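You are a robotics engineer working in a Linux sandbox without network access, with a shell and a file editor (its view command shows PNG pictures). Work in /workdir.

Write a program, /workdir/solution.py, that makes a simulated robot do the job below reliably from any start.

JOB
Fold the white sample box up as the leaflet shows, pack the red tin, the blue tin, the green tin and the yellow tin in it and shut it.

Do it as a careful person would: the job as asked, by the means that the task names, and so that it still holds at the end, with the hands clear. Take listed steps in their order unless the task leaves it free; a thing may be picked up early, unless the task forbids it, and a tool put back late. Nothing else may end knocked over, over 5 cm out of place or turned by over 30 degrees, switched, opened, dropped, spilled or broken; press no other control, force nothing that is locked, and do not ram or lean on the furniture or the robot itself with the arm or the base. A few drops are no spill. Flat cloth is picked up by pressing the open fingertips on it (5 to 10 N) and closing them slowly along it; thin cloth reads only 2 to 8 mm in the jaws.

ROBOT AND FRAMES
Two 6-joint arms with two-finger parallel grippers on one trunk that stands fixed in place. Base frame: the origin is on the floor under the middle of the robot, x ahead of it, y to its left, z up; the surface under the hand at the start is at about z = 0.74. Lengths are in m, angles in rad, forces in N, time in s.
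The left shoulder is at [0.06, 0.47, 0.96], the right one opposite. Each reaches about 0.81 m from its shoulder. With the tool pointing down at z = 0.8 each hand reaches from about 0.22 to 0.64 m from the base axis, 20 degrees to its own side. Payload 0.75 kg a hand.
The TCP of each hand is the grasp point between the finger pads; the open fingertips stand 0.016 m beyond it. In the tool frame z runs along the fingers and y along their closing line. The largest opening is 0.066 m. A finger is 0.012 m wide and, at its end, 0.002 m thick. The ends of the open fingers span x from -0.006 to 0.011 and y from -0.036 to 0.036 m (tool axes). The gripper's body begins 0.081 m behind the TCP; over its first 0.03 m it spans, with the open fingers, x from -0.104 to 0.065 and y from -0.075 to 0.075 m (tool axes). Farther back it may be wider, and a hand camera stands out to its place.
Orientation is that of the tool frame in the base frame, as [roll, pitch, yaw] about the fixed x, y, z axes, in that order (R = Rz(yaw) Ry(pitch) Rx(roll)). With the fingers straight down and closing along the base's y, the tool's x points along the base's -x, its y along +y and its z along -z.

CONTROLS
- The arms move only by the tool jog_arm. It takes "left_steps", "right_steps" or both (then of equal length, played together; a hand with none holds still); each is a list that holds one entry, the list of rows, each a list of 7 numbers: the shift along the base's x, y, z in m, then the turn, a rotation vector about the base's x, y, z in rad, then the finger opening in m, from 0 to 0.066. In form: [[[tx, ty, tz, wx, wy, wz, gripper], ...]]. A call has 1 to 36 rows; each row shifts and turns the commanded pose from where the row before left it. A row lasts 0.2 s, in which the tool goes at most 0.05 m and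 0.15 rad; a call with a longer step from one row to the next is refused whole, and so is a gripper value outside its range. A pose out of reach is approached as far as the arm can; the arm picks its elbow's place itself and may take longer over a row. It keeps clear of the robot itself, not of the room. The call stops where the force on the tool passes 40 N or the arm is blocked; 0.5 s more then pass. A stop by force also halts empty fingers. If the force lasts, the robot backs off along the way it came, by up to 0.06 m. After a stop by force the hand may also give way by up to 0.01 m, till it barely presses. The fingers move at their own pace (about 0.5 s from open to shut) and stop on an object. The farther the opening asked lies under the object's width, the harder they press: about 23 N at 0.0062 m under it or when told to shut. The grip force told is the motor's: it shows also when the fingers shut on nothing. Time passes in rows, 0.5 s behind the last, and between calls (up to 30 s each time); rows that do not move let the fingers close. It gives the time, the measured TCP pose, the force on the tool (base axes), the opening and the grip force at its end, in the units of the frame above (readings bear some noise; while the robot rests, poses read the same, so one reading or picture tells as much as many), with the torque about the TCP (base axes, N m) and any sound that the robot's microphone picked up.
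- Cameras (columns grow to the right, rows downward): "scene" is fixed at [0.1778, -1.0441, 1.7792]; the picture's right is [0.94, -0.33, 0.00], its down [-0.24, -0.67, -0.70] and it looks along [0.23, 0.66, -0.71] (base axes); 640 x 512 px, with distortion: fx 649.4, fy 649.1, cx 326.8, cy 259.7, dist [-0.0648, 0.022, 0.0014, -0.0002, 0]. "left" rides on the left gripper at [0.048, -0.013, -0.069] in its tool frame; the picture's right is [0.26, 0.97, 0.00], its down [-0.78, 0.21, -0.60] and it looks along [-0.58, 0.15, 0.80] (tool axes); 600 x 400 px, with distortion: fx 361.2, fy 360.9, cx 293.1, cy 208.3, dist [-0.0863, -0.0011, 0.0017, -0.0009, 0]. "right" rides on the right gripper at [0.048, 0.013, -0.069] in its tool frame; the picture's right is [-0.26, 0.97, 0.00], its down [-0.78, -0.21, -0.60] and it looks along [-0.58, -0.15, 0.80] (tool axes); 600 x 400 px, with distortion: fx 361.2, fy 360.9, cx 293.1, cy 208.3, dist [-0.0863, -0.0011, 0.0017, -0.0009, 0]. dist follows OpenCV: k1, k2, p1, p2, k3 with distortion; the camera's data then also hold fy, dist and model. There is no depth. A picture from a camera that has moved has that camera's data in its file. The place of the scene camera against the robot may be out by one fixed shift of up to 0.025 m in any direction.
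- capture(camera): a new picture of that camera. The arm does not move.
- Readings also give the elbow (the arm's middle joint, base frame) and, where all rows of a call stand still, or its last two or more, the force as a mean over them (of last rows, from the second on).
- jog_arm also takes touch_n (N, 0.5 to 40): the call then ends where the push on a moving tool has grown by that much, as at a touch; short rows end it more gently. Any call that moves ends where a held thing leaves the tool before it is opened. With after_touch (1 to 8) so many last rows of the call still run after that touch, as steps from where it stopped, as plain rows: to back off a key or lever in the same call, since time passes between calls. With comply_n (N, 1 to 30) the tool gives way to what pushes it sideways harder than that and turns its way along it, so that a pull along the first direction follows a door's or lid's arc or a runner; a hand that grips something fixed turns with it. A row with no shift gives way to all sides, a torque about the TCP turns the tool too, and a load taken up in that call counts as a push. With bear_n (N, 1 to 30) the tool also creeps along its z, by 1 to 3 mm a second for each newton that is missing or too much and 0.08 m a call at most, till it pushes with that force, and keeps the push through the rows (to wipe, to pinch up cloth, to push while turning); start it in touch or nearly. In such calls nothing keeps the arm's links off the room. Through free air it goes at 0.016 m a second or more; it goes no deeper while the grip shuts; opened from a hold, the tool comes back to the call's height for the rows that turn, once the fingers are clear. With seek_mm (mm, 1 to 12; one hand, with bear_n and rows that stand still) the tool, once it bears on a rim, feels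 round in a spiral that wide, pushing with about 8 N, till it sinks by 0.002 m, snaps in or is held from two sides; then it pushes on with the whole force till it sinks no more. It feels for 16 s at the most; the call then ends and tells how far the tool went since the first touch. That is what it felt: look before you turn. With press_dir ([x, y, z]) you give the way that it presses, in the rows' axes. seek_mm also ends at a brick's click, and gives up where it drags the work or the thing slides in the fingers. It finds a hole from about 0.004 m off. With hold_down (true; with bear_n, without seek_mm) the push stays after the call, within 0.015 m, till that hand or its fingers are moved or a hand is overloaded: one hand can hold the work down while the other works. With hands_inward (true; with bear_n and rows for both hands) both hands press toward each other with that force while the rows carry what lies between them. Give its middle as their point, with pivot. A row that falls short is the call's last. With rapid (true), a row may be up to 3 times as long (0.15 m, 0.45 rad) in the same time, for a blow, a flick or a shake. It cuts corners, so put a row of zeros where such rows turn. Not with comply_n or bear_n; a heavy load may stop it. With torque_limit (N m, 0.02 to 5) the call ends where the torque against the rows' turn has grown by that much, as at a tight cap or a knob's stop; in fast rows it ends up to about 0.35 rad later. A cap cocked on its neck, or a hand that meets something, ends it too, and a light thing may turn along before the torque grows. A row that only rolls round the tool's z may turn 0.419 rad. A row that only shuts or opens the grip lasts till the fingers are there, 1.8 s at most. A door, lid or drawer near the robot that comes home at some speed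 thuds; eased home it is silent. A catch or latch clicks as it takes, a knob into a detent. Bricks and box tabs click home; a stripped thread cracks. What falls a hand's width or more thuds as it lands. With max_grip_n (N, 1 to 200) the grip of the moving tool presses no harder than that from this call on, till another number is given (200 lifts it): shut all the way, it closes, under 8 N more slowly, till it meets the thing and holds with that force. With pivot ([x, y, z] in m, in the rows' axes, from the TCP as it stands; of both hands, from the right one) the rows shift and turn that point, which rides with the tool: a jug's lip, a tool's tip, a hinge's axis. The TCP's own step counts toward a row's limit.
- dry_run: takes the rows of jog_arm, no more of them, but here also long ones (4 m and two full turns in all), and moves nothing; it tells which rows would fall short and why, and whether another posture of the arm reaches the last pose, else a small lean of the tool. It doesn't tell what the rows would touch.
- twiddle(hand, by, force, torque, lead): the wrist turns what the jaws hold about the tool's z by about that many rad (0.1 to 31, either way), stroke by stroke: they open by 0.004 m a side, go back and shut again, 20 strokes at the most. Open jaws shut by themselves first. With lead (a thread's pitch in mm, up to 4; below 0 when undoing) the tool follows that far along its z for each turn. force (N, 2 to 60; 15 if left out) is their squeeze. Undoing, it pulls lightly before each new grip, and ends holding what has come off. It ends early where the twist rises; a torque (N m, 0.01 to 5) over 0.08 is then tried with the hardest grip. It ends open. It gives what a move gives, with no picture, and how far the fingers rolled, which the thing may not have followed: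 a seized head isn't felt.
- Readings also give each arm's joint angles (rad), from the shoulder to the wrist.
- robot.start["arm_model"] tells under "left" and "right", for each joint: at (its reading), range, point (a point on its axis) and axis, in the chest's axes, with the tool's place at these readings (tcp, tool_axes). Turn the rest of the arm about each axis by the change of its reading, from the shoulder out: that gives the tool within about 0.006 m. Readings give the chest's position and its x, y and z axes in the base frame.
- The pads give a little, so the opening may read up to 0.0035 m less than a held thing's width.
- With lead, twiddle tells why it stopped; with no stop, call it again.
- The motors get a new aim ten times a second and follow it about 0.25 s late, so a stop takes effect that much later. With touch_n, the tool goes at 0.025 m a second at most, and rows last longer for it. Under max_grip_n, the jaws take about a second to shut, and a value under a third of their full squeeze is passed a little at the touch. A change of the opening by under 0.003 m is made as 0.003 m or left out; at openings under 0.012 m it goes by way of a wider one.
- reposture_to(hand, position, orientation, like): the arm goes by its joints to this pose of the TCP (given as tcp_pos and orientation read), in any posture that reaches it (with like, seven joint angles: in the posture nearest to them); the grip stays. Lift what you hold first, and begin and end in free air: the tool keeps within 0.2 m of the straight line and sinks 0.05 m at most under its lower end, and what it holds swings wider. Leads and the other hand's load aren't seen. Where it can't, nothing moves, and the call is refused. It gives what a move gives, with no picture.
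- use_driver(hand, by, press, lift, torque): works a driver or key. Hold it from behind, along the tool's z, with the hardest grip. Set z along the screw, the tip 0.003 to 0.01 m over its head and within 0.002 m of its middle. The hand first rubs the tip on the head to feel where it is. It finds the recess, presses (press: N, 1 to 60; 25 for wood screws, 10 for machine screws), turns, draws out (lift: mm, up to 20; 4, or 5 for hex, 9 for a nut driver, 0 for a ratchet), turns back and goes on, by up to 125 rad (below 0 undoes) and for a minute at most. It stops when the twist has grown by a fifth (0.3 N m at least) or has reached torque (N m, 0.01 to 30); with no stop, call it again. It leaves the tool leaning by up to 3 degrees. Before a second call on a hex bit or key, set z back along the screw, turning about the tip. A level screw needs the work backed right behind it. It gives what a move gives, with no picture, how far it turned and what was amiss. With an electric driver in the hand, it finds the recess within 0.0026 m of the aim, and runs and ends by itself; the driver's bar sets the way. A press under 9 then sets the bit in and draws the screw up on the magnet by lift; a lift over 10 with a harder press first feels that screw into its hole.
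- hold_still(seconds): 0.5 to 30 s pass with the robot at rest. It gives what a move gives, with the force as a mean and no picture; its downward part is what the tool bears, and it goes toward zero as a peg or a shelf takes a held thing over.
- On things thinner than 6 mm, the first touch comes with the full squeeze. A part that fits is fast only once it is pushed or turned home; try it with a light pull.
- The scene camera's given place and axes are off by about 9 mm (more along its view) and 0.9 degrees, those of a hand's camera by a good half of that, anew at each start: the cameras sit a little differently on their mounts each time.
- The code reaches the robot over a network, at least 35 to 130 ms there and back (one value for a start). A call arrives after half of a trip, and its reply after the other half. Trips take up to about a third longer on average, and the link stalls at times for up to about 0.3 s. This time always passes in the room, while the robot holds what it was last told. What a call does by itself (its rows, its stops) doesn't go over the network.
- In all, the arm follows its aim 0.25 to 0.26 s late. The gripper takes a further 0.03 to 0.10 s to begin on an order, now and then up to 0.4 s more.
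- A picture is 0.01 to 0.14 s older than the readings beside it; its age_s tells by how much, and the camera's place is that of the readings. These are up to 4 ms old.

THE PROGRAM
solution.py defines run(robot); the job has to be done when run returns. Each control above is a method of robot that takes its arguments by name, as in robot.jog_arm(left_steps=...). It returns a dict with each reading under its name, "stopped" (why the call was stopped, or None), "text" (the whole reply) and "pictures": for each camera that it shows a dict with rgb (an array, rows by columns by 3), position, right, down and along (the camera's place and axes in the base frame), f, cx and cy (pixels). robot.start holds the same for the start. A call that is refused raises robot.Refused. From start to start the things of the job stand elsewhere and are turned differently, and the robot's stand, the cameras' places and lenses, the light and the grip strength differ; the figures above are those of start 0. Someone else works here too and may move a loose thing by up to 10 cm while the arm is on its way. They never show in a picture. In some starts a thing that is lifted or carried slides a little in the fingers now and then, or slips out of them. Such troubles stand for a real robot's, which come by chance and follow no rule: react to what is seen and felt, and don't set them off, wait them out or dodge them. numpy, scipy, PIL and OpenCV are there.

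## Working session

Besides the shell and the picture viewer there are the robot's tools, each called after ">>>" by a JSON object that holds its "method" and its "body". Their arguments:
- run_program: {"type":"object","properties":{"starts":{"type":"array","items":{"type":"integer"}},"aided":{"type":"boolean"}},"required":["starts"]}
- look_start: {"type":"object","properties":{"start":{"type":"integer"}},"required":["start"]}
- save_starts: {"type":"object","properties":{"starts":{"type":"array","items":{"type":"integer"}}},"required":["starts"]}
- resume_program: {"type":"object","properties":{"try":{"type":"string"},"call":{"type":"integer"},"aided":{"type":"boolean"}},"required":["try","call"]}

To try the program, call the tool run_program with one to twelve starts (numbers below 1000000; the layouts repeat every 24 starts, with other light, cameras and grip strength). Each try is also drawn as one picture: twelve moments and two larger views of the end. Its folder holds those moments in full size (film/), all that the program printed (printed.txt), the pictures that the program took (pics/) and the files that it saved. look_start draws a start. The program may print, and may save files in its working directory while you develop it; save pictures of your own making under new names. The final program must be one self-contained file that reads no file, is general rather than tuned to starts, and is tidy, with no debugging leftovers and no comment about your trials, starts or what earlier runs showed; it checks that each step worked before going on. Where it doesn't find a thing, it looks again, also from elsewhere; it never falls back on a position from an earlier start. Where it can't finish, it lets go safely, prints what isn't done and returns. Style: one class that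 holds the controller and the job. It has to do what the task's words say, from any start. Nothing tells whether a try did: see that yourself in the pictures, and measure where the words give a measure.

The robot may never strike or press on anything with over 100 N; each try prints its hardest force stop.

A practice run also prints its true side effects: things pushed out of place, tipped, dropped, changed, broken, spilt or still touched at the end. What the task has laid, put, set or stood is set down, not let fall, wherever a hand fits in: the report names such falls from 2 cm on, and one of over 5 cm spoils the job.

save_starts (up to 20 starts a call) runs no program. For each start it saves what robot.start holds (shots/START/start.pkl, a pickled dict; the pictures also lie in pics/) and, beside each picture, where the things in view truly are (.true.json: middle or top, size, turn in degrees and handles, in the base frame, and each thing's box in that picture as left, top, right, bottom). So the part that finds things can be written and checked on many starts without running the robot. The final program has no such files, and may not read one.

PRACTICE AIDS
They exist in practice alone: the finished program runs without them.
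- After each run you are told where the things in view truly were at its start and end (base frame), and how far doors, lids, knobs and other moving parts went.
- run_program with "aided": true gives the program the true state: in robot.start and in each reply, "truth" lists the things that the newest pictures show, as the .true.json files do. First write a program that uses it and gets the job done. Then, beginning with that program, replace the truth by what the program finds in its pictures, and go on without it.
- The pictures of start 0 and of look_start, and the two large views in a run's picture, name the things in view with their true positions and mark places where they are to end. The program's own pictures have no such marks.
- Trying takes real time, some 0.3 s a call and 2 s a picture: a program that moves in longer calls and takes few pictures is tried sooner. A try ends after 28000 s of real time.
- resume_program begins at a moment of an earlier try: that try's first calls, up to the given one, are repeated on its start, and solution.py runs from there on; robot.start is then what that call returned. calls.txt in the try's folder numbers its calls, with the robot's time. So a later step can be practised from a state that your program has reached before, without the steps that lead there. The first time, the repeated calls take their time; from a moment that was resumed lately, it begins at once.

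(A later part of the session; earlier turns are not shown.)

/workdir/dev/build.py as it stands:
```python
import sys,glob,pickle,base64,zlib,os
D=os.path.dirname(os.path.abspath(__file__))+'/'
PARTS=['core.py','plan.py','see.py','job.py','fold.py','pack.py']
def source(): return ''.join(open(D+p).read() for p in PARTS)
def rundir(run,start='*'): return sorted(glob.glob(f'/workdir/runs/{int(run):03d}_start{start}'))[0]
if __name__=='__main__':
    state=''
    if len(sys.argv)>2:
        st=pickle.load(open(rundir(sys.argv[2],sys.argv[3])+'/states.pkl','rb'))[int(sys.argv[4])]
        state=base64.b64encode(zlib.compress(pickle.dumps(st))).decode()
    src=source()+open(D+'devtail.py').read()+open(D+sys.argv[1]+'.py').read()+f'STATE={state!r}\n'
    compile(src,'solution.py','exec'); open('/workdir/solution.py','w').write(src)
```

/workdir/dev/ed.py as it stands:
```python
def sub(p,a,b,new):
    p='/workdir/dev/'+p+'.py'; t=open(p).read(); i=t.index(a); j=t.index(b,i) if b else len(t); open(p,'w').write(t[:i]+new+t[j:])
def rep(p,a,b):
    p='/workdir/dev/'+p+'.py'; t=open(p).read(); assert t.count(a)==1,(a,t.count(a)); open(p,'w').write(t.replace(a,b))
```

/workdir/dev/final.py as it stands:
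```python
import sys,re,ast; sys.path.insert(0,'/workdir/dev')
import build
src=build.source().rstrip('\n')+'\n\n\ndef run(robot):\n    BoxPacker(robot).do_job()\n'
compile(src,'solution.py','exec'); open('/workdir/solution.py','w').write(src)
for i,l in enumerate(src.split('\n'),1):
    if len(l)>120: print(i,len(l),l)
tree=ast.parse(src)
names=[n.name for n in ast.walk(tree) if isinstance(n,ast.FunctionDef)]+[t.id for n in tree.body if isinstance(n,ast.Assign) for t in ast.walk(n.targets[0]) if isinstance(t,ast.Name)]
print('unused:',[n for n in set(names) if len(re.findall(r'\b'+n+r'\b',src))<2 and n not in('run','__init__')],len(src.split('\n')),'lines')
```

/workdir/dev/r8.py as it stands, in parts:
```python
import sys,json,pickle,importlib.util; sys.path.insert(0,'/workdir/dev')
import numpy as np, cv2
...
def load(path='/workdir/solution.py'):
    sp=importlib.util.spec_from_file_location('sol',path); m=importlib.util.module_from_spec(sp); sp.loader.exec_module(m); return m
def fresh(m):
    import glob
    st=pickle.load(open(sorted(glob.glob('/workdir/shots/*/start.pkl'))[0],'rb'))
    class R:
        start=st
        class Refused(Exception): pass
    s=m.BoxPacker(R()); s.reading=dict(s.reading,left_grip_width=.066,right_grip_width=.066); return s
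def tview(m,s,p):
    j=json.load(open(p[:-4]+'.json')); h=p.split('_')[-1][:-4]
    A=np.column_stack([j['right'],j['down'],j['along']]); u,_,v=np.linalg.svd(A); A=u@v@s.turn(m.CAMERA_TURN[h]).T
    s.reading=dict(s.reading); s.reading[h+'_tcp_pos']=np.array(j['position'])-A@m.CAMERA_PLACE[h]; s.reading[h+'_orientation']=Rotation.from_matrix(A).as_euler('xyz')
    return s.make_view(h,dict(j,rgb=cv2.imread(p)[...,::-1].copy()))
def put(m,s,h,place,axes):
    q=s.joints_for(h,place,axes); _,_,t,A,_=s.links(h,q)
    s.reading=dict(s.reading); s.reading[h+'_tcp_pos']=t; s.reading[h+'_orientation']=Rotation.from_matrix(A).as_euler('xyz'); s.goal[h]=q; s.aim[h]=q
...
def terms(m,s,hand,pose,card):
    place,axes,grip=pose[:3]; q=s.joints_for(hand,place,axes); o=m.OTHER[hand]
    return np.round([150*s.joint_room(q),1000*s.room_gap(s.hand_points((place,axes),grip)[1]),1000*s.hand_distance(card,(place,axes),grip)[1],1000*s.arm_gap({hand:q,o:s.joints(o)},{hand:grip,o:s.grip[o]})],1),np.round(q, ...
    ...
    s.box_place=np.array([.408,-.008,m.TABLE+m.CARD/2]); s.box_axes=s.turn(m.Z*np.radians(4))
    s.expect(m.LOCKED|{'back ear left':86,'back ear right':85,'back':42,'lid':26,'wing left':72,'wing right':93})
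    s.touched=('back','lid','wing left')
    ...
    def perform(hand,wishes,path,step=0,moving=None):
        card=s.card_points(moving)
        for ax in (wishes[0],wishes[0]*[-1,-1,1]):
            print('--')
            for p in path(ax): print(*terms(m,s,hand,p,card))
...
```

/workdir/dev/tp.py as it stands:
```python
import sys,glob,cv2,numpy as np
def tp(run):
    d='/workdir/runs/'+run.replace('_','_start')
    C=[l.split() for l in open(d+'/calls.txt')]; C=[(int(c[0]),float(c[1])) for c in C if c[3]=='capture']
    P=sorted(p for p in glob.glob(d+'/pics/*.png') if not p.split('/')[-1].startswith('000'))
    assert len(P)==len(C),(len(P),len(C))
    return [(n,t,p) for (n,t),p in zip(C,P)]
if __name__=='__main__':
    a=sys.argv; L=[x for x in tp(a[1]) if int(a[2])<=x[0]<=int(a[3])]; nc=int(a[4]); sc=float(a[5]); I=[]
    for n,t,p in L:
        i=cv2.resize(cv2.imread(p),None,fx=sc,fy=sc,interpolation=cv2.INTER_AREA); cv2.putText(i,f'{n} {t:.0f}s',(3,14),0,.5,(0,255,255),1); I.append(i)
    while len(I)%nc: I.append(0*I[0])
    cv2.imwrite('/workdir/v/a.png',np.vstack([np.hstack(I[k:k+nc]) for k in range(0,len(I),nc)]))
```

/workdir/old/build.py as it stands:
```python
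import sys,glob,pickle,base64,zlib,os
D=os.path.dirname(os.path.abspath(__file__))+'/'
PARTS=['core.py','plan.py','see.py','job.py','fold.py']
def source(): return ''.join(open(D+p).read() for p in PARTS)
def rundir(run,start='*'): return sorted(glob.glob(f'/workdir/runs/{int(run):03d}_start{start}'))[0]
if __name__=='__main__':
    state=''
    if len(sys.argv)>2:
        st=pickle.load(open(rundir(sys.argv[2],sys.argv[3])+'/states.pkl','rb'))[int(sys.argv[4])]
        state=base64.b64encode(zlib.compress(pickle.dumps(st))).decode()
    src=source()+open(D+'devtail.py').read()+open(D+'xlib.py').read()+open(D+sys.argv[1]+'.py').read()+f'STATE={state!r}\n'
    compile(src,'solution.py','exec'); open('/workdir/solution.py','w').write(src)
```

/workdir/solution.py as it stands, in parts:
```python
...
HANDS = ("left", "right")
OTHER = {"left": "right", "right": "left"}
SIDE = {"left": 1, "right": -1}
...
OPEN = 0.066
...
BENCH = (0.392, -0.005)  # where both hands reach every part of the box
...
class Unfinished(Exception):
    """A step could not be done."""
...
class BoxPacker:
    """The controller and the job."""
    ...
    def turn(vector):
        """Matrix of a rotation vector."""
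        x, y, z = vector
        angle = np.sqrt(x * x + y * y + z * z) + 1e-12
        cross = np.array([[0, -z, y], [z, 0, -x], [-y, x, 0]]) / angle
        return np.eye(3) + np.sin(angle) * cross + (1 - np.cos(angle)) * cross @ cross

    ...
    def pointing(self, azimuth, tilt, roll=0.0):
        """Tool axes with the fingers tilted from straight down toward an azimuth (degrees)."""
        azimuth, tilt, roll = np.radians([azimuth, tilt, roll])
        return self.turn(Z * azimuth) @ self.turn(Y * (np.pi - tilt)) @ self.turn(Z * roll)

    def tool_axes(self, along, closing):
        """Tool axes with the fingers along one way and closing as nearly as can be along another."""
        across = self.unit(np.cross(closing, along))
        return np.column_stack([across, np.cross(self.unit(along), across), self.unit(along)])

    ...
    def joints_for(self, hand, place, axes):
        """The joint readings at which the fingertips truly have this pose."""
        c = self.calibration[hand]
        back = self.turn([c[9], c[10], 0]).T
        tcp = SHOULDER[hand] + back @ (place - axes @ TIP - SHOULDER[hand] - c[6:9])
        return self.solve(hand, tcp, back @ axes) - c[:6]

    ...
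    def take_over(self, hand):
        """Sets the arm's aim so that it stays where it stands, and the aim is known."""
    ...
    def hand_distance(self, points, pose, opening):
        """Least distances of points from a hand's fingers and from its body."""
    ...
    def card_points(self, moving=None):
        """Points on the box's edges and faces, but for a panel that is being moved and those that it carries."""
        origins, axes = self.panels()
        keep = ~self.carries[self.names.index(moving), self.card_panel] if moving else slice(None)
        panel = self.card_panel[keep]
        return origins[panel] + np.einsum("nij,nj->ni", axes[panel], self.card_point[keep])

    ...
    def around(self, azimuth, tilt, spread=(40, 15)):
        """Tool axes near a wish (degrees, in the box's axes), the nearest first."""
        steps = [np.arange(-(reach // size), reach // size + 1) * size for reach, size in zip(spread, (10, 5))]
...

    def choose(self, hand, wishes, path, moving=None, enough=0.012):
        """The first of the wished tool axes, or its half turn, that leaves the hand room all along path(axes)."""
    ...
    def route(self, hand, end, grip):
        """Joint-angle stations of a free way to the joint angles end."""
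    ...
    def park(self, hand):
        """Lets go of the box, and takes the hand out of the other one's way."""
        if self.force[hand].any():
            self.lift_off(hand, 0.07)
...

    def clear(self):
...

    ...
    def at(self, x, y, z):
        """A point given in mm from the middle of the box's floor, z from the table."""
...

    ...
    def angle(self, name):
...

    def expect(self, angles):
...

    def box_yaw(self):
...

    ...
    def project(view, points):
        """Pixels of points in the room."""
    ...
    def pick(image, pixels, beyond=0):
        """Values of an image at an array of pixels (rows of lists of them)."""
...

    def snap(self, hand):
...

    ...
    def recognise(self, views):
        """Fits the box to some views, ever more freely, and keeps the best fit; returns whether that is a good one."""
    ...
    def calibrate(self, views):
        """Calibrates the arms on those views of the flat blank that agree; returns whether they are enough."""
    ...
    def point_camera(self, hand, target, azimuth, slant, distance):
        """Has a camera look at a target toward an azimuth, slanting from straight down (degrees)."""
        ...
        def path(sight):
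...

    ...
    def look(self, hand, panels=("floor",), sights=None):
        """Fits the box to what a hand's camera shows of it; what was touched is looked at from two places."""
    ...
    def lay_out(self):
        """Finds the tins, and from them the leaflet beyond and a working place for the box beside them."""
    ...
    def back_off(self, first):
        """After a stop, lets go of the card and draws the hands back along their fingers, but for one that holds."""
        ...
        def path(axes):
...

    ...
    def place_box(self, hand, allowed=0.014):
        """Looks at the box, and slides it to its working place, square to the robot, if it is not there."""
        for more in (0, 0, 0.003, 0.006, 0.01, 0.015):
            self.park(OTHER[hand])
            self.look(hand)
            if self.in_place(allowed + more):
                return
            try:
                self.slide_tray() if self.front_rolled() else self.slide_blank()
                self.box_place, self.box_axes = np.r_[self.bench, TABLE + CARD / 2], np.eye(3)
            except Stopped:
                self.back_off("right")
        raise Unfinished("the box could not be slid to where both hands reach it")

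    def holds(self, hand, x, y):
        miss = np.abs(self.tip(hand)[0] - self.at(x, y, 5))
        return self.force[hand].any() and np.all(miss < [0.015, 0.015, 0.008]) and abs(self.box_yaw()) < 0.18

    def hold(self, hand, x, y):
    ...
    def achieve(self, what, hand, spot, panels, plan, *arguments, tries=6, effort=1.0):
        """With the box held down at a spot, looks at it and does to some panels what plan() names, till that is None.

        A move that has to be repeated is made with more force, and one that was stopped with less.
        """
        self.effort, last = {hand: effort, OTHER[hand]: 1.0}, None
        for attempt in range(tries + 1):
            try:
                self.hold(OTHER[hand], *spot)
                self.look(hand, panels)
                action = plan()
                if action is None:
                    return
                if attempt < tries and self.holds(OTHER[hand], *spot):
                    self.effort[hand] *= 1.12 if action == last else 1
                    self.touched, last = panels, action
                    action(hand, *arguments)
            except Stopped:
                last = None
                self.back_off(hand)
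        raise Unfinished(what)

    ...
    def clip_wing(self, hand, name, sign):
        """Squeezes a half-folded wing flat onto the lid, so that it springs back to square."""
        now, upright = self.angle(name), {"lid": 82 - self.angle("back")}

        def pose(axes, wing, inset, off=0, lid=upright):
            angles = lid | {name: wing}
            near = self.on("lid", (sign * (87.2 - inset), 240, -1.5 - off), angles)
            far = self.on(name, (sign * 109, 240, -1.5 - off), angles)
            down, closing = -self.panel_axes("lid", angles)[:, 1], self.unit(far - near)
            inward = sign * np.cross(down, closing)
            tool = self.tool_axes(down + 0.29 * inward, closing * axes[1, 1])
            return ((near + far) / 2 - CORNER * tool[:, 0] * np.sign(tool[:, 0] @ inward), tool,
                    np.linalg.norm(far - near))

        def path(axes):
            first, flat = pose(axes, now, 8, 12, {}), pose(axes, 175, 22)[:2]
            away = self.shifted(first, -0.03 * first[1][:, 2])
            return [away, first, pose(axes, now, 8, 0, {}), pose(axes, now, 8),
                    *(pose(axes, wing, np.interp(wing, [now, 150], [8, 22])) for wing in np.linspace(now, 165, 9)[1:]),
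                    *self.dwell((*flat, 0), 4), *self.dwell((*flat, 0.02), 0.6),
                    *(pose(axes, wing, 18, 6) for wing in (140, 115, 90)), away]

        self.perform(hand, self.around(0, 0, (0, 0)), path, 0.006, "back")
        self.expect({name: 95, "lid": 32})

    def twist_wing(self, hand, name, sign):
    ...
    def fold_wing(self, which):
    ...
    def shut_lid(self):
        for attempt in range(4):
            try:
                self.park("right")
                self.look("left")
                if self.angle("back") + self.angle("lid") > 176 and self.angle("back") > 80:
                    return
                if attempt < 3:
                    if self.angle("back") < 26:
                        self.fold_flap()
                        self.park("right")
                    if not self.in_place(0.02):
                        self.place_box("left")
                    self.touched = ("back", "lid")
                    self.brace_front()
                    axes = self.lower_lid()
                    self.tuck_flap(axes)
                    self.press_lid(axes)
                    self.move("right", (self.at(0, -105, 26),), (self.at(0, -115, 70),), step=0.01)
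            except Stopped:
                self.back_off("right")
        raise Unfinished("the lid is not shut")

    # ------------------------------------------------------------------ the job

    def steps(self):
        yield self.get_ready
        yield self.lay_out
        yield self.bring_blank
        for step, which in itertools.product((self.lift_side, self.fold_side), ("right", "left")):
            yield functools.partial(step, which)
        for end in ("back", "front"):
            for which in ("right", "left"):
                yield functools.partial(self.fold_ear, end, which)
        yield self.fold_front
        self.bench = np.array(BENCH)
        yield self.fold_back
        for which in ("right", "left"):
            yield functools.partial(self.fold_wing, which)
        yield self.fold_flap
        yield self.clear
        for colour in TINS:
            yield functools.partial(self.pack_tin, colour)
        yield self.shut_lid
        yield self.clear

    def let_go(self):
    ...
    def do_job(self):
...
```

View /workdir/v/a.png

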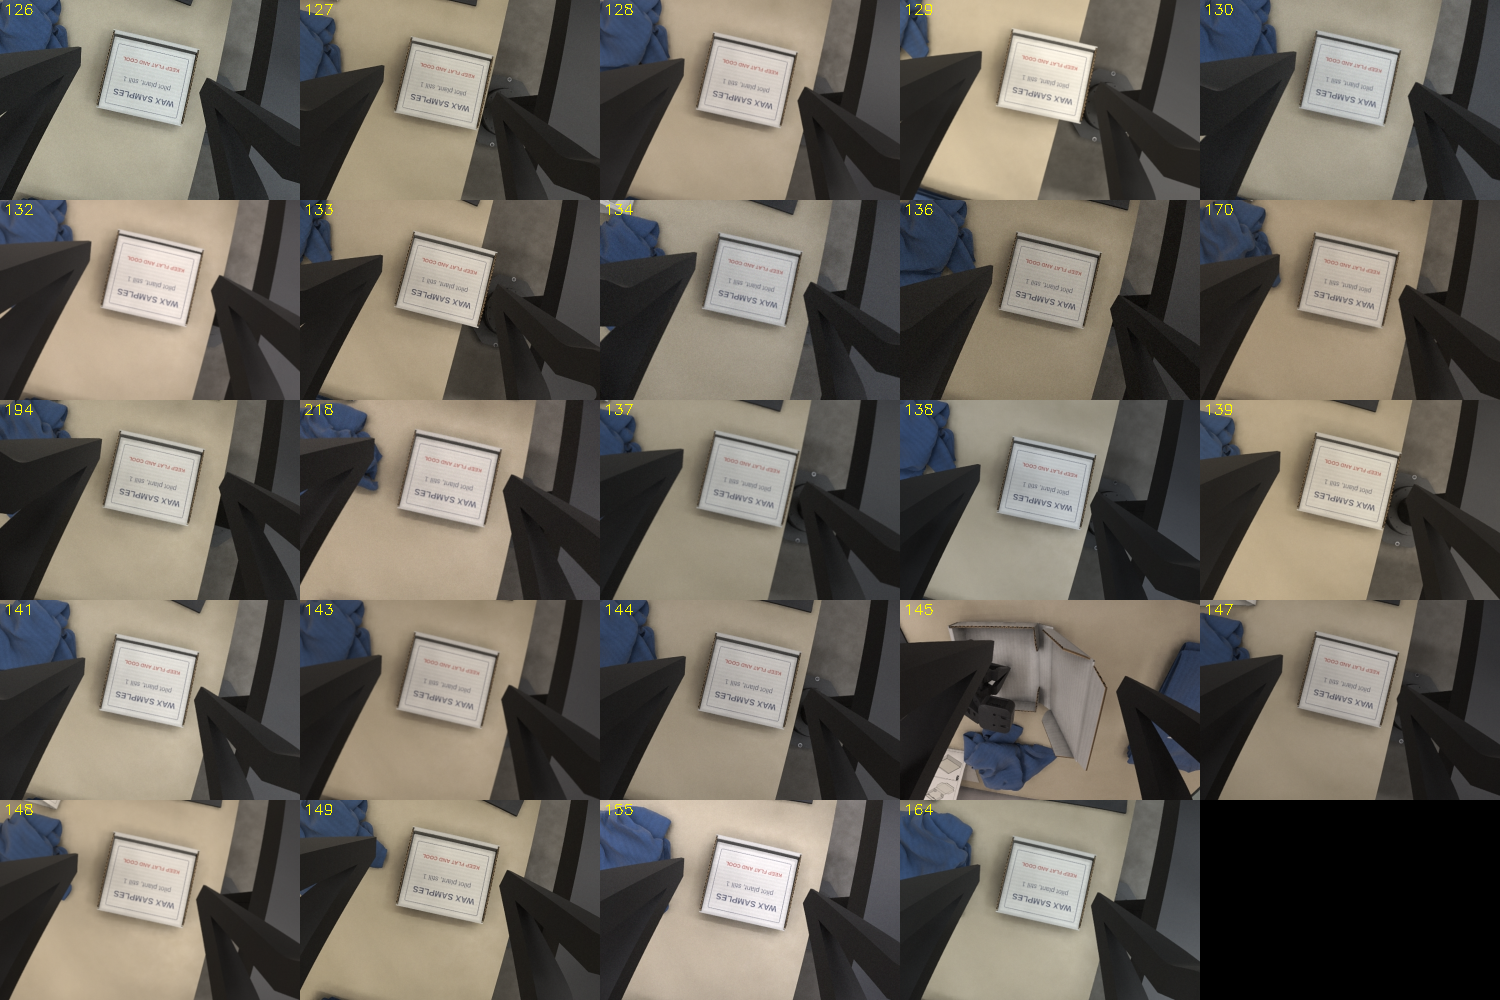

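```bash
cd /workdir && python3 dev/final.py && cmp solution.py old/tidy4.py && echo parts_match && mkdir -p old/parts4 && cp dev/{core,plan,see,job,fold,pack}.py old/parts4/ && grep -n "def achieve\|def clip_wing\|def twist(\|def shut_lid\|def steps" dev/{core,plan,see,job,fold,pack}.py && python3 - <<'E'
import sys; sys.path.insert(0,'/workdir/dev')
from ed import *
def anyrep(a,b):
    hit=[p for p in('core','plan','see','job','fold','pack') if a in open(f'/workdir/dev/{p}.py').read()]; assert len(hit)==1,(a,hit); rep(hit[0],a,b)
anyrep('''        A move that has to be repeated is made with more force, and one that was stopped with less.
''','''        A move that has to be repeated is made with more force; for one that has no room, the box is placed anew.
''')
anyrep('''            except Stopped:
                last = None
                self.back_off(hand)
''','''            except Stopped:
                last = None
                self.back_off(hand)
            except Hemmed:
                last = None
                self.clear()
                self.place_box(OTHER[hand], 0.005)
''')
anyrep('''            tool = self.tool_axes(down + 0.29 * inward, closing * axes[1, 1])
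''','''            steeper = 0 if lid else axes[:, 2] + Z
            tool = self.tool_axes(down + 0.29 * inward + steeper, closing * axes[1, 1])
''')
anyrep('''        """Squeezes a half-folded wing flat onto the lid, so that it springs back to square."""
''','''        """Squeezes a half-folded wing flat onto the lid, so that it springs back to square.

        Where the wrist cannot follow the lid's slope, the fingers come and go more steeply.
        """
''')
anyrep('''        self.perform(hand, self.around(0, 0, (0, 0)), path, 0.006, "back")
        self.expect({name: 95, "lid": 32})
''','''        wishes = [self.turn(self.box_axes[:, 0] * lean) @ self.around(0, 0)[0] for lean in (0, 0.08, 0.16, 0.24)]
        self.perform(hand, wishes, path, 0.006, "back")
        self.expect({name: 95, "lid": 32})
''')
anyrep('''        raise Unfinished("the lid is not shut")
''','''        raise Unfinished("the lid is not shut")

    def overhang(self, view):
        """How far, in mm, the box stands over the table's near edge, which shows behind it as a step from dark."""
        xs = np.arange(-130, 40, 2)
        places = np.array([[self.at(x, y, 0) for x in xs] for y in (120, 135, 150)])
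        shade = np.median(self.pick(view["colour"][..., 0], self.project(view, places)), axis=0)
        return xs[np.argmax(shade > 0.72 * shade[-10:].mean())] + 92

    def push_in(self):
        """Pushes the shut box wholly onto the table if it stands over the edge, and checks its lid again."""
        for _ in range(2):
            with contextlib.suppress(Unfinished):
                self.look("left", sights=[((0, 20, 70), -90, 5, distance) for distance in (0.35, 0.32)])
                shift = min(self.overhang(self.snap("left")) + 15, 60)
                if shift < 25:
                    return
                self.park("left")
                stations = (-115, 70), (-115, 18), (shift - 96, 18), (shift - 115, 18), (shift - 115, 70)
                self.perform("right", self.around(0, 25, (0, 10)),
                             lambda axes: [(self.at(x, 0, z), axes, OPEN) for x, z in stations])
                self.box_place = self.box_place + shift / 1000 * self.box_axes[:, 0]
            self.back_off("right")
            self.shut_lid()
''')
anyrep('''        yield self.shut_lid
''','''        yield self.shut_lid
        yield self.push_in
''')
E
python3 dev/final.py && cp solution.py old/tidy5.py && cp old/tidy4.py solution.py && diff old/tidy4.py old/tidy5.py
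cat > dev/r10.py <<'E'
import sys,re,glob; sys.path.insert(0,'/workdir/dev')
from r8 import *
m=load('/workdir/old/tidy5.py')
for run in sys.argv[1:]:
    s=fresh(m); L=tp(run); H=''.join(p.split('_')[-1][0] for _,_,p in L)
    k=[x.start() for x in re.finditer('l{10}r{9}',H)][-1]
    s.box_place=np.array([.395,0,m.TABLE+m.CARD/2])
    ok=s.calibrate([tview(m,s,p) for _,_,p in L[k:k+19]])
    s.expect(m.LOCKED|{'back ear left':89,'back ear right':89,'back':87,'lid':93,'flap':86,'wing left':93,'wing right':93}); s.touched=('back','lid')
    put(m,s,'right',np.array([.33,-.38,1.02]),s.pointing(20,10))
    V=[tview(m,s,p) for _,_,p in L[-2:]]; r=s.recognise(V); s.touched=(); r1=s.recognise(V[-1:])
    print(run,ok,r,r1,np.round(s.box_place[:2],3),'overhang',s.overhang(V[-1]),'edge',round(s.box_place[0]+(s.overhang(V[-1])-92)/1000,3),flush=True)
    pickle.dump((s.calibration,s.box_place,s.box_axes,s.fold),open(f'/workdir/v/e{run}.pkl','wb'))
E
(OMP_NUM_THREADS=1 python3 dev/r10.py 097_129 097_126 097_127 097_128 097_130 097_132 097_134 097_136 097_170 097_194 097_218 > v/o1.txt 2>&1 &); OMP_NUM_THREADS=1 timeout 520 python3 dev/r10.py 097_133 098_137 098_138 098_139 098_141 098_143 098_144 098_147 098_148 098_149 098_155 098_164 > v/o2.txt 2>&1; cat v/o1.txt v/o2.txt
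```

```text
unused: [] 1994 lines
parts_match
dev/core.py:291:    def steps_to(self, aim, start):
dev/fold.py:240:    def achieve(self, what, hand, spot, panels, plan, *arguments, tries=6, effort=1.0):
dev/fold.py:615:    def twist(self, hand, name, point, bent, rest, lean=0):
dev/fold.py:638:    def clip_wing(self, hand, name, sign):
dev/pack.py:165:    def shut_lid(self):
dev/pack.py:190:    def steps(self):
unused: [] 2027 lines
1317c1317
<         A move that has to be repeated is made with more force, and one that was stopped with less.
---
>         A move that has to be repeated is made with more force; for one that has no room, the box is placed anew.
1333a1334,1337
>             except Hemmed:
>                 last = None
>                 self.clear()
>                 self.place_box(OTHER[hand], 0.005)
1713c1717,1720
<         """Squeezes a half-folded wing flat onto the lid, so that it springs back to square."""
---
>         """Squeezes a half-folded wing flat onto the lid, so that it springs back to square.
> 
>         Where the wrist cannot follow the lid's slope, the fingers come and go more steeply.
>         """
1722c1729,1730
<             tool = self.tool_axes(down + 0.29 * inward, closing * axes[1, 1])
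---
>             steeper = 0 if lid else axes[:, 2] + Z
>             tool = self.tool_axes(down + 0.29 * inward + steeper, closing * axes[1, 1])
1734c1742,1743
<         self.perform(hand, self.around(0, 0, (0, 0)), path, 0.006, "back")
---
>         wishes = [self.turn(self.box_axes[:, 0] * lean) @ self.around(0, 0)[0] for lean in (0, 0.08, 0.16, 0.24)]
>         self.perform(hand, wishes, path, 0.006, "back")
1944a1954,1976
>     def overhang(self, view):
>         """How far, in mm, the box stands over the table's near edge, which shows behind it as a step from dark."""
>         xs = np.arange(-130, 40, 2)
>         places = np.array([[self.at(x, y, 0) for x in xs] for y in (120, 135, 150)])
>         shade = np.median(self.pick(view["colour"][..., 0], self.project(view, places)), axis=0)
>         return xs[np.argmax(shade > 0.72 * shade[-10:].mean())] + 92
> 
>     def push_in(self):
>         """Pushes the shut box wholly onto the table if it stands over the edge, and checks its lid again."""
>         for _ in range(2):
>             with contextlib.suppress(Unfinished):
>                 self.look("left", sights=[((0, 20, 70), -90, 5, distance) for distance in (0.35, 0.32)])
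>                 shift = min(self.overhang(self.snap("left")) + 15, 60)
>                 if shift < 25:
>                     return
>                 self.park("left")
>                 stations = (-115, 70), (-115, 18), (shift - 96, 18), (shift - 115, 18), (shift - 115, 70)
>                 self.perform("right", self.around(0, 25, (0, 10)),
>                              lambda axes: [(self.at(x, 0, z), axes, OPEN) for x, z in stations])
>                 self.box_place = self.box_place + shift / 1000 * self.box_axes[:, 0]
>             self.back_off("right")
>             self.shut_lid()
> 
1965a1998
>         yield self.push_in
097_129 True True False [ 0.391 -0.001] overhang 46 edge 0.345
097_126 True True False [ 0.393 -0.005] overhang -38 edge 0.263
097_127 True True True [ 0.394 -0.001] overhang -12 edge 0.29
097_128 True True False [ 0.395 -0.003] overhang -38 edge 0.265
097_130 True True False [ 0.405 -0.004] overhang -38 edge 0.275
097_132 True True True [ 0.396 -0.006] overhang -38 edge 0.266
097_134 True True False [ 0.393 -0.004] overhang -38 edge 0.263
097_136 True True False [ 0.404 -0.008] overhang -38 edge 0.274
097_170 True True False [ 0.392 -0.009] overhang -38 edge 0.262
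097_194 True True False [ 0.393 -0.009] overhang -38 edge 0.263
097_218 True True False [ 0.396 -0.011] overhang -38 edge 0.266
097_133 True True True [ 0.401 -0.011] overhang 32 edge 0.341
098_137 True True True [ 0.395 -0.   ] overhang -16 edge 0.287
098_138 True True False [ 0.404 -0.013] overhang -22 edge 0.29
098_139 True True False [ 0.392 -0.001] overhang -12 edge 0.288
098_141 True True False [ 0.402 -0.007] overhang -38 edge 0.272
098_143 True True False [ 0.398 -0.009] overhang -38 edge 0.268
098_144 True True False [ 0.408 -0.009] overhang -30 edge 0.286
098_147 True False False [ 0.396 -0.004] overhang -26 edge 0.278
098_148 True True False [0.401 0.002] overhang -38 edge 0.271
098_149 True True True [ 0.403 -0.012] overhang -38 edge 0.273
098_155 True True False [ 0.399 -0.015] overhang -38 edge 0.269
098_164 True True False [ 0.401 -0.016] overhang -38 edge 0.271
```

```bash
cd /workdir && python3 - <<'E'
import sys; sys.path.insert(0,'/workdir/dev')
from ed import *
sub('pack','    def push_in(self):','    # ------------------------------------------------------------------ the job','''    def push_in(self):
        """Pushes the shut box wholly onto the table if it stands over the edge, and checks its lid again."""
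        for _ in range(2):
            with contextlib.suppress(Stopped, Hemmed):
                self.point_camera("left", self.at(0, 20, 70), np.degrees(self.box_yaw()) - 90, 5, 0.35)
                shift = min(self.overhang(self.snap("left")) + 15, 60)
                if shift < 25:
                    return
                stations = (-115, 70), (-115, 18), (shift - 96, 18), (shift - 115, 18), (shift - 115, 70)
                self.park("left")
                self.perform("right", self.around(0, 25, (0, 10)),
                             lambda axes: [(self.at(x, 0, z), axes, OPEN) for x, z in stations])
                self.box_place = self.box_place + shift / 1000 * self.box_axes[:, 0]
            self.back_off("right")
            self.touched = ("back", "lid")
            self.shut_lid()

''')
E
python3 dev/final.py && cp solution.py old/tidy5.py && cp old/tidy4.py solution.py
cat > dev/r11.py <<'E'
import sys; sys.path.insert(0,'/workdir/dev')
from r8 import *
m=load('/workdir/old/tidy5.py'); s=fresh(m)
s.calibration,s.box_place,s.box_axes,s.fold=pickle.load(open('/workdir/v/e097_129.pkl','rb'))
U=np.random.default_rng(0); u=U.uniform
for i in range(12):
    if i:
        s.calibration={h:np.r_[U.normal(0,.025,6),U.normal(0,.004,3),np.zeros(8)] for h in m.HANDS}
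        s.box_place=np.array([.392+u(-.02,.02),-.005+u(-.02,.02),m.TABLE+m.CARD/2]); s.box_axes=s.turn(m.Z*u(-.1,.1))
    for h in m.HANDS: put(m,s,h,np.array([.33,.38*m.SIDE[h],1.02]),s.pointing(-20*m.SIDE[h],10))
    path=lambda a:[(s.at(x,0,z),a,.066) for x,z in ((-115,70),(-115,18),(-36,18),(-55,18),(-55,70))]
    try:
        a=s.choose('right',s.around(0,25,(0,10)),path); card=s.card_points(); s.route('right',s.joints_for('right',*path(a)[0][:2]),.066)
        print(np.round(a[:,2],2),np.round(a[:,0],2),np.min([terms(m,s,'right',p,card)[0] for p in path(a)],0),np.round(1000*np.array(s.hand_distance(card,path(a)[1][:2],.066))))
    except m.Hemmed as e: print(e)
E
(OMP_NUM_THREADS=1 python3 dev/r11.py > v/o1.txt 2>&1 &); OMP_NUM_THREADS=1 python3 dev/r9.py old/tidy5.py 80 clip_wing; cat v/o1.txt
```

```text
unused: [] 2028 lines
     (3, 1, 39, array([-11.9,  47.2, 207. , 114.1]), array([-0.95,  0.03,  2.31, -0.07,  0.17, -0.4 ])) [ -6. -16.] 4 37 22 [ 0. -0.  0. -2.  3. -1.]
     (3, 1, 39, array([ -4.3,  54. , 209.2, 116.1]), array([-0.94, -0.01,  2.29, -0.24,  0.22, -0.07])) [-6. -8.] 3 40 22 [-0.  1.  1.  1.  4. -0.]
clip_wing left       noroom 2 noway 0 reach 0 of 80; room mm [ 0.2 13.3 19.6]
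     (0, 35, 39, array([-14.5, 159. , 191.9,  49.4]), array([-0.59,  1.16,  0.17, -0.33,  1.92,  2.3 ])) [ 15. -16.] -4 40 22 [-1. -0. -0.  0. -0.  1.]
     (0, 35, 39, array([-15.3, 161.2, 193.7,  48.7]), array([-0.59,  1.19,  0.17, -0.34,  1.92,  2.26])) [ 16. -14.] -2 45 21 [-1. -2.  1.  0. -1.  1.]
clip_wing right      noroom 2 noway 0 reach 0 of 80; room mm [23.1 36.4 44.7]
[ 0.26  0.01 -0.97] [-0.97 -0.03 -0.26] [ 54.5   6.   55.6 252.9] [16. 72.]
the right hand has no room for its work
[ 0.26 -0.01 -0.97] [-0.97  0.03 -0.26] [ 50.7   1.1  55.6 249. ] [17. 73.]
[ 0.26 -0.02 -0.97] [-0.96  0.08 -0.26] [ 56.8   2.4  55.6 259.4] [17. 73.]
[ 0.26  0.01 -0.97] [-0.96 -0.05 -0.26] [ 56.   18.1  55.6 262.3] [17. 73.]
the right hand has no room for its work
the right hand has no room for its work
[ 0.26  0.02 -0.97] [-0.96 -0.06 -0.26] [ 61.3  19.3  55.6 263.8] [17. 73.]
[ 0.34 -0.01 -0.94] [-0.94  0.03 -0.34] [ 48.7  13.6  51.6 251.2] [19. 75.]
[ 0.26  0.   -0.97] [-0.97 -0.01 -0.26] [ 50.5  10.5  55.6 267.5] [17. 73.]
the right hand has no room for its work
[ 0.26  0.   -0.97] [-0.97 -0.02 -0.26] [ 62.1  18.8  55.6 272.6] [17. 73.]
```

```bash
cd /workdir && python3 - <<'E'
import sys; sys.path.insert(0,'/workdir/dev')
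from ed import *
rep('pack','stations = (-115, 70), (-115, 18), (shift - 96, 18), (shift - 115, 18), (shift - 115, 70)','stations = (-112, 70), (-112, 23), (shift - 99, 23), (shift - 112, 23), (shift - 112, 70)')
rep('pack','self.around(0, 25, (0, 10))','self.around(0, 15, (0, 10))')
s=open('dev/r11.py').read().replace('((-115,70),(-115,18),(-36,18),(-55,18),(-55,70))','((-112,70),(-112,23),(-39,23),(-52,23),(-52,70))').replace('around(0,25','around(0,15'); open('dev/r11.py','w').write(s)
E
python3 dev/final.py && cp solution.py old/tidy5.py; python3 dev/r11.py
cat > dev/inj.py <<'E'
import sys,pickle,numpy as np
src=open('/workdir/old/tidy5.py').read(); src=src[:src.index('def run(robot):')]
c,p,a,f=pickle.load(open(sys.argv[1],'rb')); mode=sys.argv[2]
src+=f'''def run(robot):
    s=BoxPacker(robot); s.calibration={{h:np.array(v) for h,v in {({h:v.tolist() for h,v in c.items()})}.items()}}
    s.box_place=np.array({p.tolist()}); s.box_axes=np.array({a.tolist()}); s.fold=np.array({f.tolist()}); mode={mode!r}
    for h in HANDS: s.take_over(h)
    def log(name):
        o=getattr(s,name)
        def w(*a,**k):
            try: r=o(*a,**k)
            except Unfinished as e: print(name,'!!',repr(e)); raise
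            print(round(s.reading['time_s']),name,np.round(r[:,2],2) if name=='choose' else r,np.round(s.box_place[:2],3),round(np.degrees(s.box_yaw()),1),[round(s.angle(k)) for k in ('back','lid','wing left','flap')]); return r
        setattr(s,name,w)
    for n in ('look','overhang','slide_tray','clip_wing','twist_wing','twist_flap','lower_lid','push_back'): log(n)
    if mode=='push':
        s.touched=('back','lid'); s.shut_lid(); s.push_in(); s.clear(); s.snap('right'); return
    if mode=='recover':
        o=s.perform
        def perform(hand,wishes,path,*a):
            return o(hand,wishes[:1] if 'clip_wing' in path.__qualname__ else wishes,path,*a)
        s.perform=perform; s.fold_wing('left'); s.clear(); return
    o=s.perform
    def perform(hand,wishes,path,*a):
        r=o(hand,wishes,path,*a)
        if 'clip_wing' in path.__qualname__: print('lean',np.round(r[:,2],2))
        return r
    s.perform=perform
    s.lay_out(); s.bench=np.array(BENCH)
    rest=list(s.steps())[-9:]; s.steps=lambda: rest; s.do_job()
'''
open('/workdir/solution.py','w').write(src)
E
python3 dev/inj.py v/c145.pkl wing; tail -3 runs/097_start129/calls.txt
```

```text
unused: [] 2028 lines
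[ 0.17  0.01 -0.98] [-0.98 -0.03 -0.17] [ 53.   18.2  65.3 252.9] [12. 74.]
[ 0.17 -0.02 -0.98] [-0.98  0.09 -0.17] [ 49.7  12.4  65.4 249.5] [12. 74.]
[ 0.17 -0.01 -0.98] [-0.98  0.04 -0.17] [ 49.6  13.3  65.4 249. ] [12. 74.]
[ 0.17 -0.01 -0.98] [-0.98  0.08 -0.17] [ 56.1  14.6  65.4 259.4] [12. 74.]
[ 0.26  0.01 -0.97] [-0.96 -0.05 -0.26] [ 58.2  21.1  61.2 262.3] [14. 76.]
[ 0.17 -0.   -0.98] [-0.98  0.01 -0.17] [ 53.9  12.4  65.4 252.4] [12. 74.]
[ 0.17 -0.01 -0.98] [-0.98  0.05 -0.17] [ 46.1  12.4  65.4 234.9] [12. 74.]
[ 0.26  0.02 -0.97] [-0.96 -0.06 -0.26] [ 63.5  22.3  61.2 263.8] [14. 76.]
[ 0.26 -0.01 -0.97] [-0.97  0.03 -0.26] [ 48.2  25.1  61.2 251.2] [14. 76.]
[ 0.26  0.   -0.97] [-0.97 -0.01 -0.26] [ 52.6  13.5  61.2 267.5] [14. 76.]
[ 0.09 -0.01 -1.  ] [-0.99  0.08 -0.09] [ 49.   13.4  68.2 239.4] [10. 72.]
[ 0.26  0.   -0.97] [-0.97 -0.02 -0.26] [ 64.2  21.8  61.2 272.6] [14. 76.]
486 1852.5 s jog_arm
487 1852.6 s capture
488 1863.4 s jog_arm
```

>>> {"method": "resume_program", "body": {"try": "098_start145", "call": 336}}

```text
start 145: the program ran to its end; ended at 2029 s after 180 calls; force stops 0; side effects: none; picture: runs/099_start145/film.png
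truly, at the start (base frame, m): white sample box middle [0.413, -0.017, 0.741], turned 22.0 degrees; red tin middle [0.554, -0.224, 0.754], turned 93.0 degrees; white sample box inside top [0.412, -0.015, 0.743], turned 22.0 degrees; blue tin middle [0.478, -0.244, 0.754], turned 102.0 degrees; green tin middle [0.403, -0.264, 0.754], turned 111.0 degrees; yellow tin middle [0.328, -0.284, 0.754], turned 120.0 degrees; white sample box back wall middle [0.375, 0.077, 0.741], turned to -0.0 degrees (shut 90.0, open 0.0); white sample box left back ear middle [0.273, 0.036, 0.741], turned to 0.0 degrees (shut 90.0, open 0.0); white sample box left side middle [0.31, -0.058, 0.741], turned to 0.0 degrees (shut 90.0, open 0.0); white sample box lid middle [0.34, 0.166, 0.741], turned to -0.0 degrees (shut 90.0, open 0.0); white sample box left lid wing middle [0.244, 0.131, 0.741], turned to 0.0 degrees (shut 90.0, open 0.0); white sample box right back ear middle [0.479, 0.117, 0.741], turned to 0.0 degrees (shut 90.0, open 0.0); white sample box right side middle [0.516, 0.024, 0.741], turned to 0.0 degrees (shut 90.0, open 0.0); white sample box front wall middle [0.45, -0.111, 0.741], turned to -0.0 degrees (shut 90.0, open 0.0); white sample box right lid wing middle [0.433, 0.206, 0.741], turned to 0.0 degrees (shut 90.0, open 0.0); tin carrier middle [0.441, -0.254, 0.743], turned 105.0 degrees
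truly, at the end (base frame, m): white sample box inside top [0.395, 0.063, 0.743], turned 0.0 degrees; green cloth middle [0.46, -0.464, 0.758], its own corners [[0.438, -0.356, 0.741], [0.443, -0.473, 0.745], [0.451, -0.629, 0.741], [0.55, -0.396, 0.741]], 38% lying open; folded blue t-shirt middle [0.487, 0.473, 0.769], turned -89.0 degrees; folded blue t-shirt middle [0.492, 0.477, 0.749], turned -91.0 degrees; tin carrier middle [0.441, -0.254, 0.743], turned 105.0 degrees; white sample box back wall middle [0.394, 0.143, 0.761], turned to 87.4 degrees (shut 90.0, open 0.0); white sample box left lid wing middle [0.294, 0.064, 0.785], turned to -19.0 degrees (shut 90.0, open 0.0); white sample box lid middle [0.395, 0.068, 0.781], turned to 92.5 degrees (shut 90.0, open 0.0); white sample box left side middle [0.303, 0.06, 0.761], turned to 88.8 degrees (shut 90.0, open 0.0); white sample box right lid wing middle [0.481, 0.066, 0.766], turned to 93.3 degrees (shut 90.0, open 0.0); white sample box wall top middle [0.395, -0.018, 0.781], turned to 86.7 degrees (shut 90.0, open 0.0); white sample box right side middle [0.487, 0.062, 0.761], turned to 89.5 degrees (shut 90.0, open 0.0)
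truly, parts that move: white sample box back wall turns from 90 (shut) to 0 (open) degrees: -0 at the start, -0.3 to 91.6 on the way, 87.4 at the end; white sample box left back ear turns from 90 (shut) to 0 (open) degrees: 0 at the start, -40.5 to 142.5 on the way, 89.3 at the end; white sample box left side turns from 90 (shut) to 0 (open) degrees: 0 at the start, 0 to 149.7 on the way, 88.8 at the end; white sample box lid turns from 90 (shut) to 0 (open) degrees: -0 at the start, -0 to 92.6 on the way, 92.5 at the end; white sample box left lid wing turns from 90 (shut) to 0 (open) degrees: 0 at the start, -19 to 127.9 on the way, -19 at the end; white sample box right back ear turns from 90 (shut) to 0 (open) degrees: 0 at the start, -36.6 to 139.9 on the way, 89.3 at the end; white sample box right side turns from 90 (shut) to 0 (open) degrees: 0 at the start, 0 to 144.5 on the way, 89.5 at the end; white sample box front wall turns from 90 (shut) to 0 (open) degrees: -0 at the start, -0 to 90.7 on the way, 89.2 at the end
1298 look None [ 0.402 -0.008] 4.4 [44, 25, 70, -5]
1309 look None [ 0.404 -0.008] 4.4 [43, 24, 70, -6]
1337 twist_flap None [ 0.404 -0.008] 4.4 [32, 22, 70, 66]
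1349 look None [ 0.405 -0.009] 4.4 [26, 24, 70, 65]
1379 push_back None [ 0.405 -0.009] 4.4 [45, 25, 70, 65]
1391 look None [ 0.405 -0.009] 4.1 [44, 25, 70, 73]
1425 look None [ 0.405 -0.009] 4.1 [45, 24, 70, 70]
1443 look None [ 0.404 -0.009] 4.1 [45, 25, 69, 70]
1472 look None [ 0.404 -0.009] 4.1 [44, 25, 70, 69]
1486 look None [ 0.404 -0.009] 4.2 [44, 25, 69, 70]
1501 look None [ 0.404 -0.009] 4.1 [45, 24, 69, 70]
1538 look None [ 0.405 -0.009] 4.2 [45, 24, 69, 70]
1550 look None [ 0.405 -0.009] 4.3 [45, 24, 69, 69]
1562 look None [ 0.405 -0.009] 4.3 [45, 24, 69, 69]
1579 look None [ 0.405 -0.009] 4.3 [45, 24, 69, 69]
1585 look None [ 0.405 -0.009] 4.3 [45, 24, 69, 69]
1597 look None [ 0.405 -0.009] 4.3 [45, 24, 69, 69]
1618 look None [ 0.405 -0.009] 4.3 [45, 24, 69, 69]
1637 look None [ 0.405 -0.009] 4.2 [44, 25, 70, 72]
1660 lower_lid [[-9.97285634e-01 -7.36299101e-02 -9.97252161e-13]
 [-7.36299101e-02  9.97285634e-01 -7.36274388e-14]
 [ 9.99966436e-13  0.00000000e+00 -1.00000000e+00]] [ 0.405 -0.009] 4.2 [90, 75, 70, 72]
1713 look None [ 0.411 -0.056] 4.9 [52, 32, 41, 86]
1780 look None [ 0.412 -0.057] 5.0 [52, 32, 40, 86]
1799 slide_tray None [ 0.412 -0.057] 5.0 [52, 32, 40, 86]
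1806 look None [ 0.393 -0.006] -0.4 [51, 32, 39, 86]
1826 lower_lid [[-9.99977009e-01  6.78089876e-03 -9.99943446e-13]
 [ 6.78089876e-03  9.99977009e-01  6.78067116e-15]
 [ 9.99966436e-13  0.00000000e+00 -1.00000000e+00]] [ 0.393 -0.006] -0.4 [90, 75, 39, 86]
1913 look None [ 0.391 -0.006] 0.3 [87, 87, -4, 86]
1941 lower_lid [[-9.84797842e-01 -4.48627942e-03 -1.73646430e-01]
 [-4.41812275e-03  9.99989937e-01 -7.79034246e-04]
 [ 1.73648178e-01  0.00000000e+00 -9.84807753e-01]] [ 0.391 -0.006] 0.3 [90, 75, -4, 86]
1992 look None [0.391 0.058] 0.6 [86, 91, -5, 86]
2023 overhang -38 [0.391 0.058] 0.6 [86, 91, -5, 86]
The box is folded, packed and shut.
```

```bash
cd /workdir && python3 - <<'E'
import sys; sys.path.insert(0,'/workdir/dev')
from ed import *
rep('pack','''                if self.angle("back") + self.angle("lid") > 176 and self.angle("back") > 80:
                    return
''','''                if self.angle("back") + self.angle("lid") > 176 and self.angle("back") > 80:
                    if min(self.angle("wing " + which) for which in HANDS) < 45:
                        raise Unfinished("a wing of the lid is not inside the box")
                    return
''')
s=open('dev/inj.py').read()
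a=s.index("    s.lay_out();"); b=s.index("'''\nopen(")
s=s[:a]+"""    s.fold_wing('left'); s.clear()
    L=iter([30,-38]); s.overhang=lambda v:next(L); s.shut_lid=lambda:(s.park('right'),s.look('left')); s.push_in(); s.clear()
"""+s[b:]
open('dev/inj.py','w').write(s)
E
python3 dev/final.py && cp solution.py old/tidy5.py && python3 dev/inj.py v/c145.pkl wing && tail -12 solution.py
```

```text
unused: [] 2030 lines
        o=s.perform
        def perform(hand,wishes,path,*a):
            return o(hand,wishes[:1] if 'clip_wing' in path.__qualname__ else wishes,path,*a)
        s.perform=perform; s.fold_wing('left'); s.clear(); return
    o=s.perform
    def perform(hand,wishes,path,*a):
        r=o(hand,wishes,path,*a)
        if 'clip_wing' in path.__qualname__: print('lean',np.round(r[:,2],2))
        return r
    s.perform=perform
    s.fold_wing('left'); s.clear()
    L=iter([30,-38]); s.overhang=lambda v:next(L); s.shut_lid=lambda:(s.park('right'),s.look('left')); s.push_in(); s.clear()
```

>>> {"method": "resume_program", "body": {"try": "098_start145", "call": 336}}

```text
start 145: the program ran to its end; ended at 1405 s after 32 calls; force stops 0; side effects: none; picture: runs/100_start145/film.png
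truly, at the start (base frame, m): white sample box middle [0.413, -0.017, 0.741], turned 22.0 degrees; red tin middle [0.554, -0.224, 0.754], turned 93.0 degrees; white sample box inside top [0.412, -0.015, 0.743], turned 22.0 degrees; blue tin middle [0.478, -0.244, 0.754], turned 102.0 degrees; green tin middle [0.403, -0.264, 0.754], turned 111.0 degrees; yellow tin middle [0.328, -0.284, 0.754], turned 120.0 degrees; white sample box back wall middle [0.375, 0.077, 0.741], turned to -0.0 degrees (shut 90.0, open 0.0); white sample box left back ear middle [0.273, 0.036, 0.741], turned to 0.0 degrees (shut 90.0, open 0.0); white sample box left side middle [0.31, -0.058, 0.741], turned to 0.0 degrees (shut 90.0, open 0.0); white sample box lid middle [0.34, 0.166, 0.741], turned to -0.0 degrees (shut 90.0, open 0.0); white sample box left lid wing middle [0.244, 0.131, 0.741], turned to 0.0 degrees (shut 90.0, open 0.0); white sample box right back ear middle [0.479, 0.117, 0.741], turned to 0.0 degrees (shut 90.0, open 0.0); white sample box right side middle [0.516, 0.024, 0.741], turned to 0.0 degrees (shut 90.0, open 0.0); white sample box front wall middle [0.45, -0.111, 0.741], turned to -0.0 degrees (shut 90.0, open 0.0); white sample box right lid wing middle [0.433, 0.206, 0.741], turned to 0.0 degrees (shut 90.0, open 0.0); tin carrier middle [0.441, -0.254, 0.743], turned 105.0 degrees
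truly, at the end (base frame, m): white sample box middle [0.459, -0.002, 0.741], turned 4.0 degrees; red tin middle [0.554, -0.224, 0.754], turned 93.0 degrees; white sample box inside top [0.459, -0.001, 0.743], turned 4.0 degrees; blue tin middle [0.478, -0.244, 0.754], turned 102.0 degrees; green tin middle [0.403, -0.264, 0.754], turned 111.0 degrees; yellow tin middle [0.328, -0.284, 0.754], turned 120.0 degrees; white sample box lid flap middle [0.449, 0.16, 0.929], turned to 0.1 degrees (shut 90.0, open 0.0); green cloth middle [0.46, -0.464, 0.758], its own corners [[0.438, -0.356, 0.741], [0.443, -0.473, 0.745], [0.451, -0.629, 0.741], [0.55, -0.396, 0.741]], 38% lying open; folded blue t-shirt middle [0.487, 0.473, 0.769], turned -89.0 degrees; white sample box left lid wing middle [0.366, 0.113, 0.849], turned to 95.0 degrees (shut 90.0, open 0.0); tin carrier middle [0.441, -0.254, 0.743], turned 105.0 degrees; folded blue t-shirt middle [0.492, 0.477, 0.749], turned -91.0 degrees; white sample box lid middle [0.451, 0.131, 0.842], turned to 26.4 degrees (shut 90.0, open 0.0); white sample box right lid wing middle [0.537, 0.123, 0.849], turned to 93.3 degrees (shut 90.0, open 0.0); white sample box wall top middle [0.464, -0.081, 0.781], turned to 79.1 degrees (shut 90.0, open 0.0); white sample box left back ear middle [0.385, 0.073, 0.761], turned to 86.2 degrees (shut 90.0, open 0.0)
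truly, parts that move: white sample box back wall turns from 90 (shut) to 0 (open) degrees: -0 at the start, -0 to 48.2 on the way, 45 at the end; white sample box left back ear turns from 90 (shut) to 0 (open) degrees: 0 at the start, 0 to 86.2 on the way, 86.2 at the end; white sample box left side turns from 90 (shut) to 0 (open) degrees: 0 at the start, 0 to 90.3 on the way, 90.3 at the end; white sample box lid turns from 90 (shut) to 0 (open) degrees: -0 at the start, -0 to 34.8 on the way, 26.4 at the end; white sample box left lid wing turns from 90 (shut) to 0 (open) degrees: 0 at the start, 0 to 172 on the way, 95 at the end; white sample box right back ear turns from 90 (shut) to 0 (open) degrees: 0 at the start, 0 to 85.9 on the way, 85.5 at the end; white sample box right side turns from 90 (shut) to 0 (open) degrees: 0 at the start, 0 to 89.7 on the way, 89.7 at the end; white sample box front wall turns from 90 (shut) to 0 (open) degrees: -0 at the start, -0 to 89.4 on the way, 89.4 at the end
1296 look None [ 0.402 -0.008] 4.3 [44, 25, 70, -5]
1307 look None [ 0.405 -0.007] 4.4 [43, 24, 70, -6]
lean [-0.01  0.16 -0.99]
1326 clip_wing None [ 0.405 -0.007] 4.4 [43, 32, 95, -6]
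1337 look None [ 0.407 -0.007] 2.8 [46, 27, 95, -6]
1390 look None [ 0.455 -0.004] 3.8 [45, 26, 95, -7]
```

```bash
cd /workdir && python3 dev/inj.py v/c145.pkl recover
```

```text
(no output)
```

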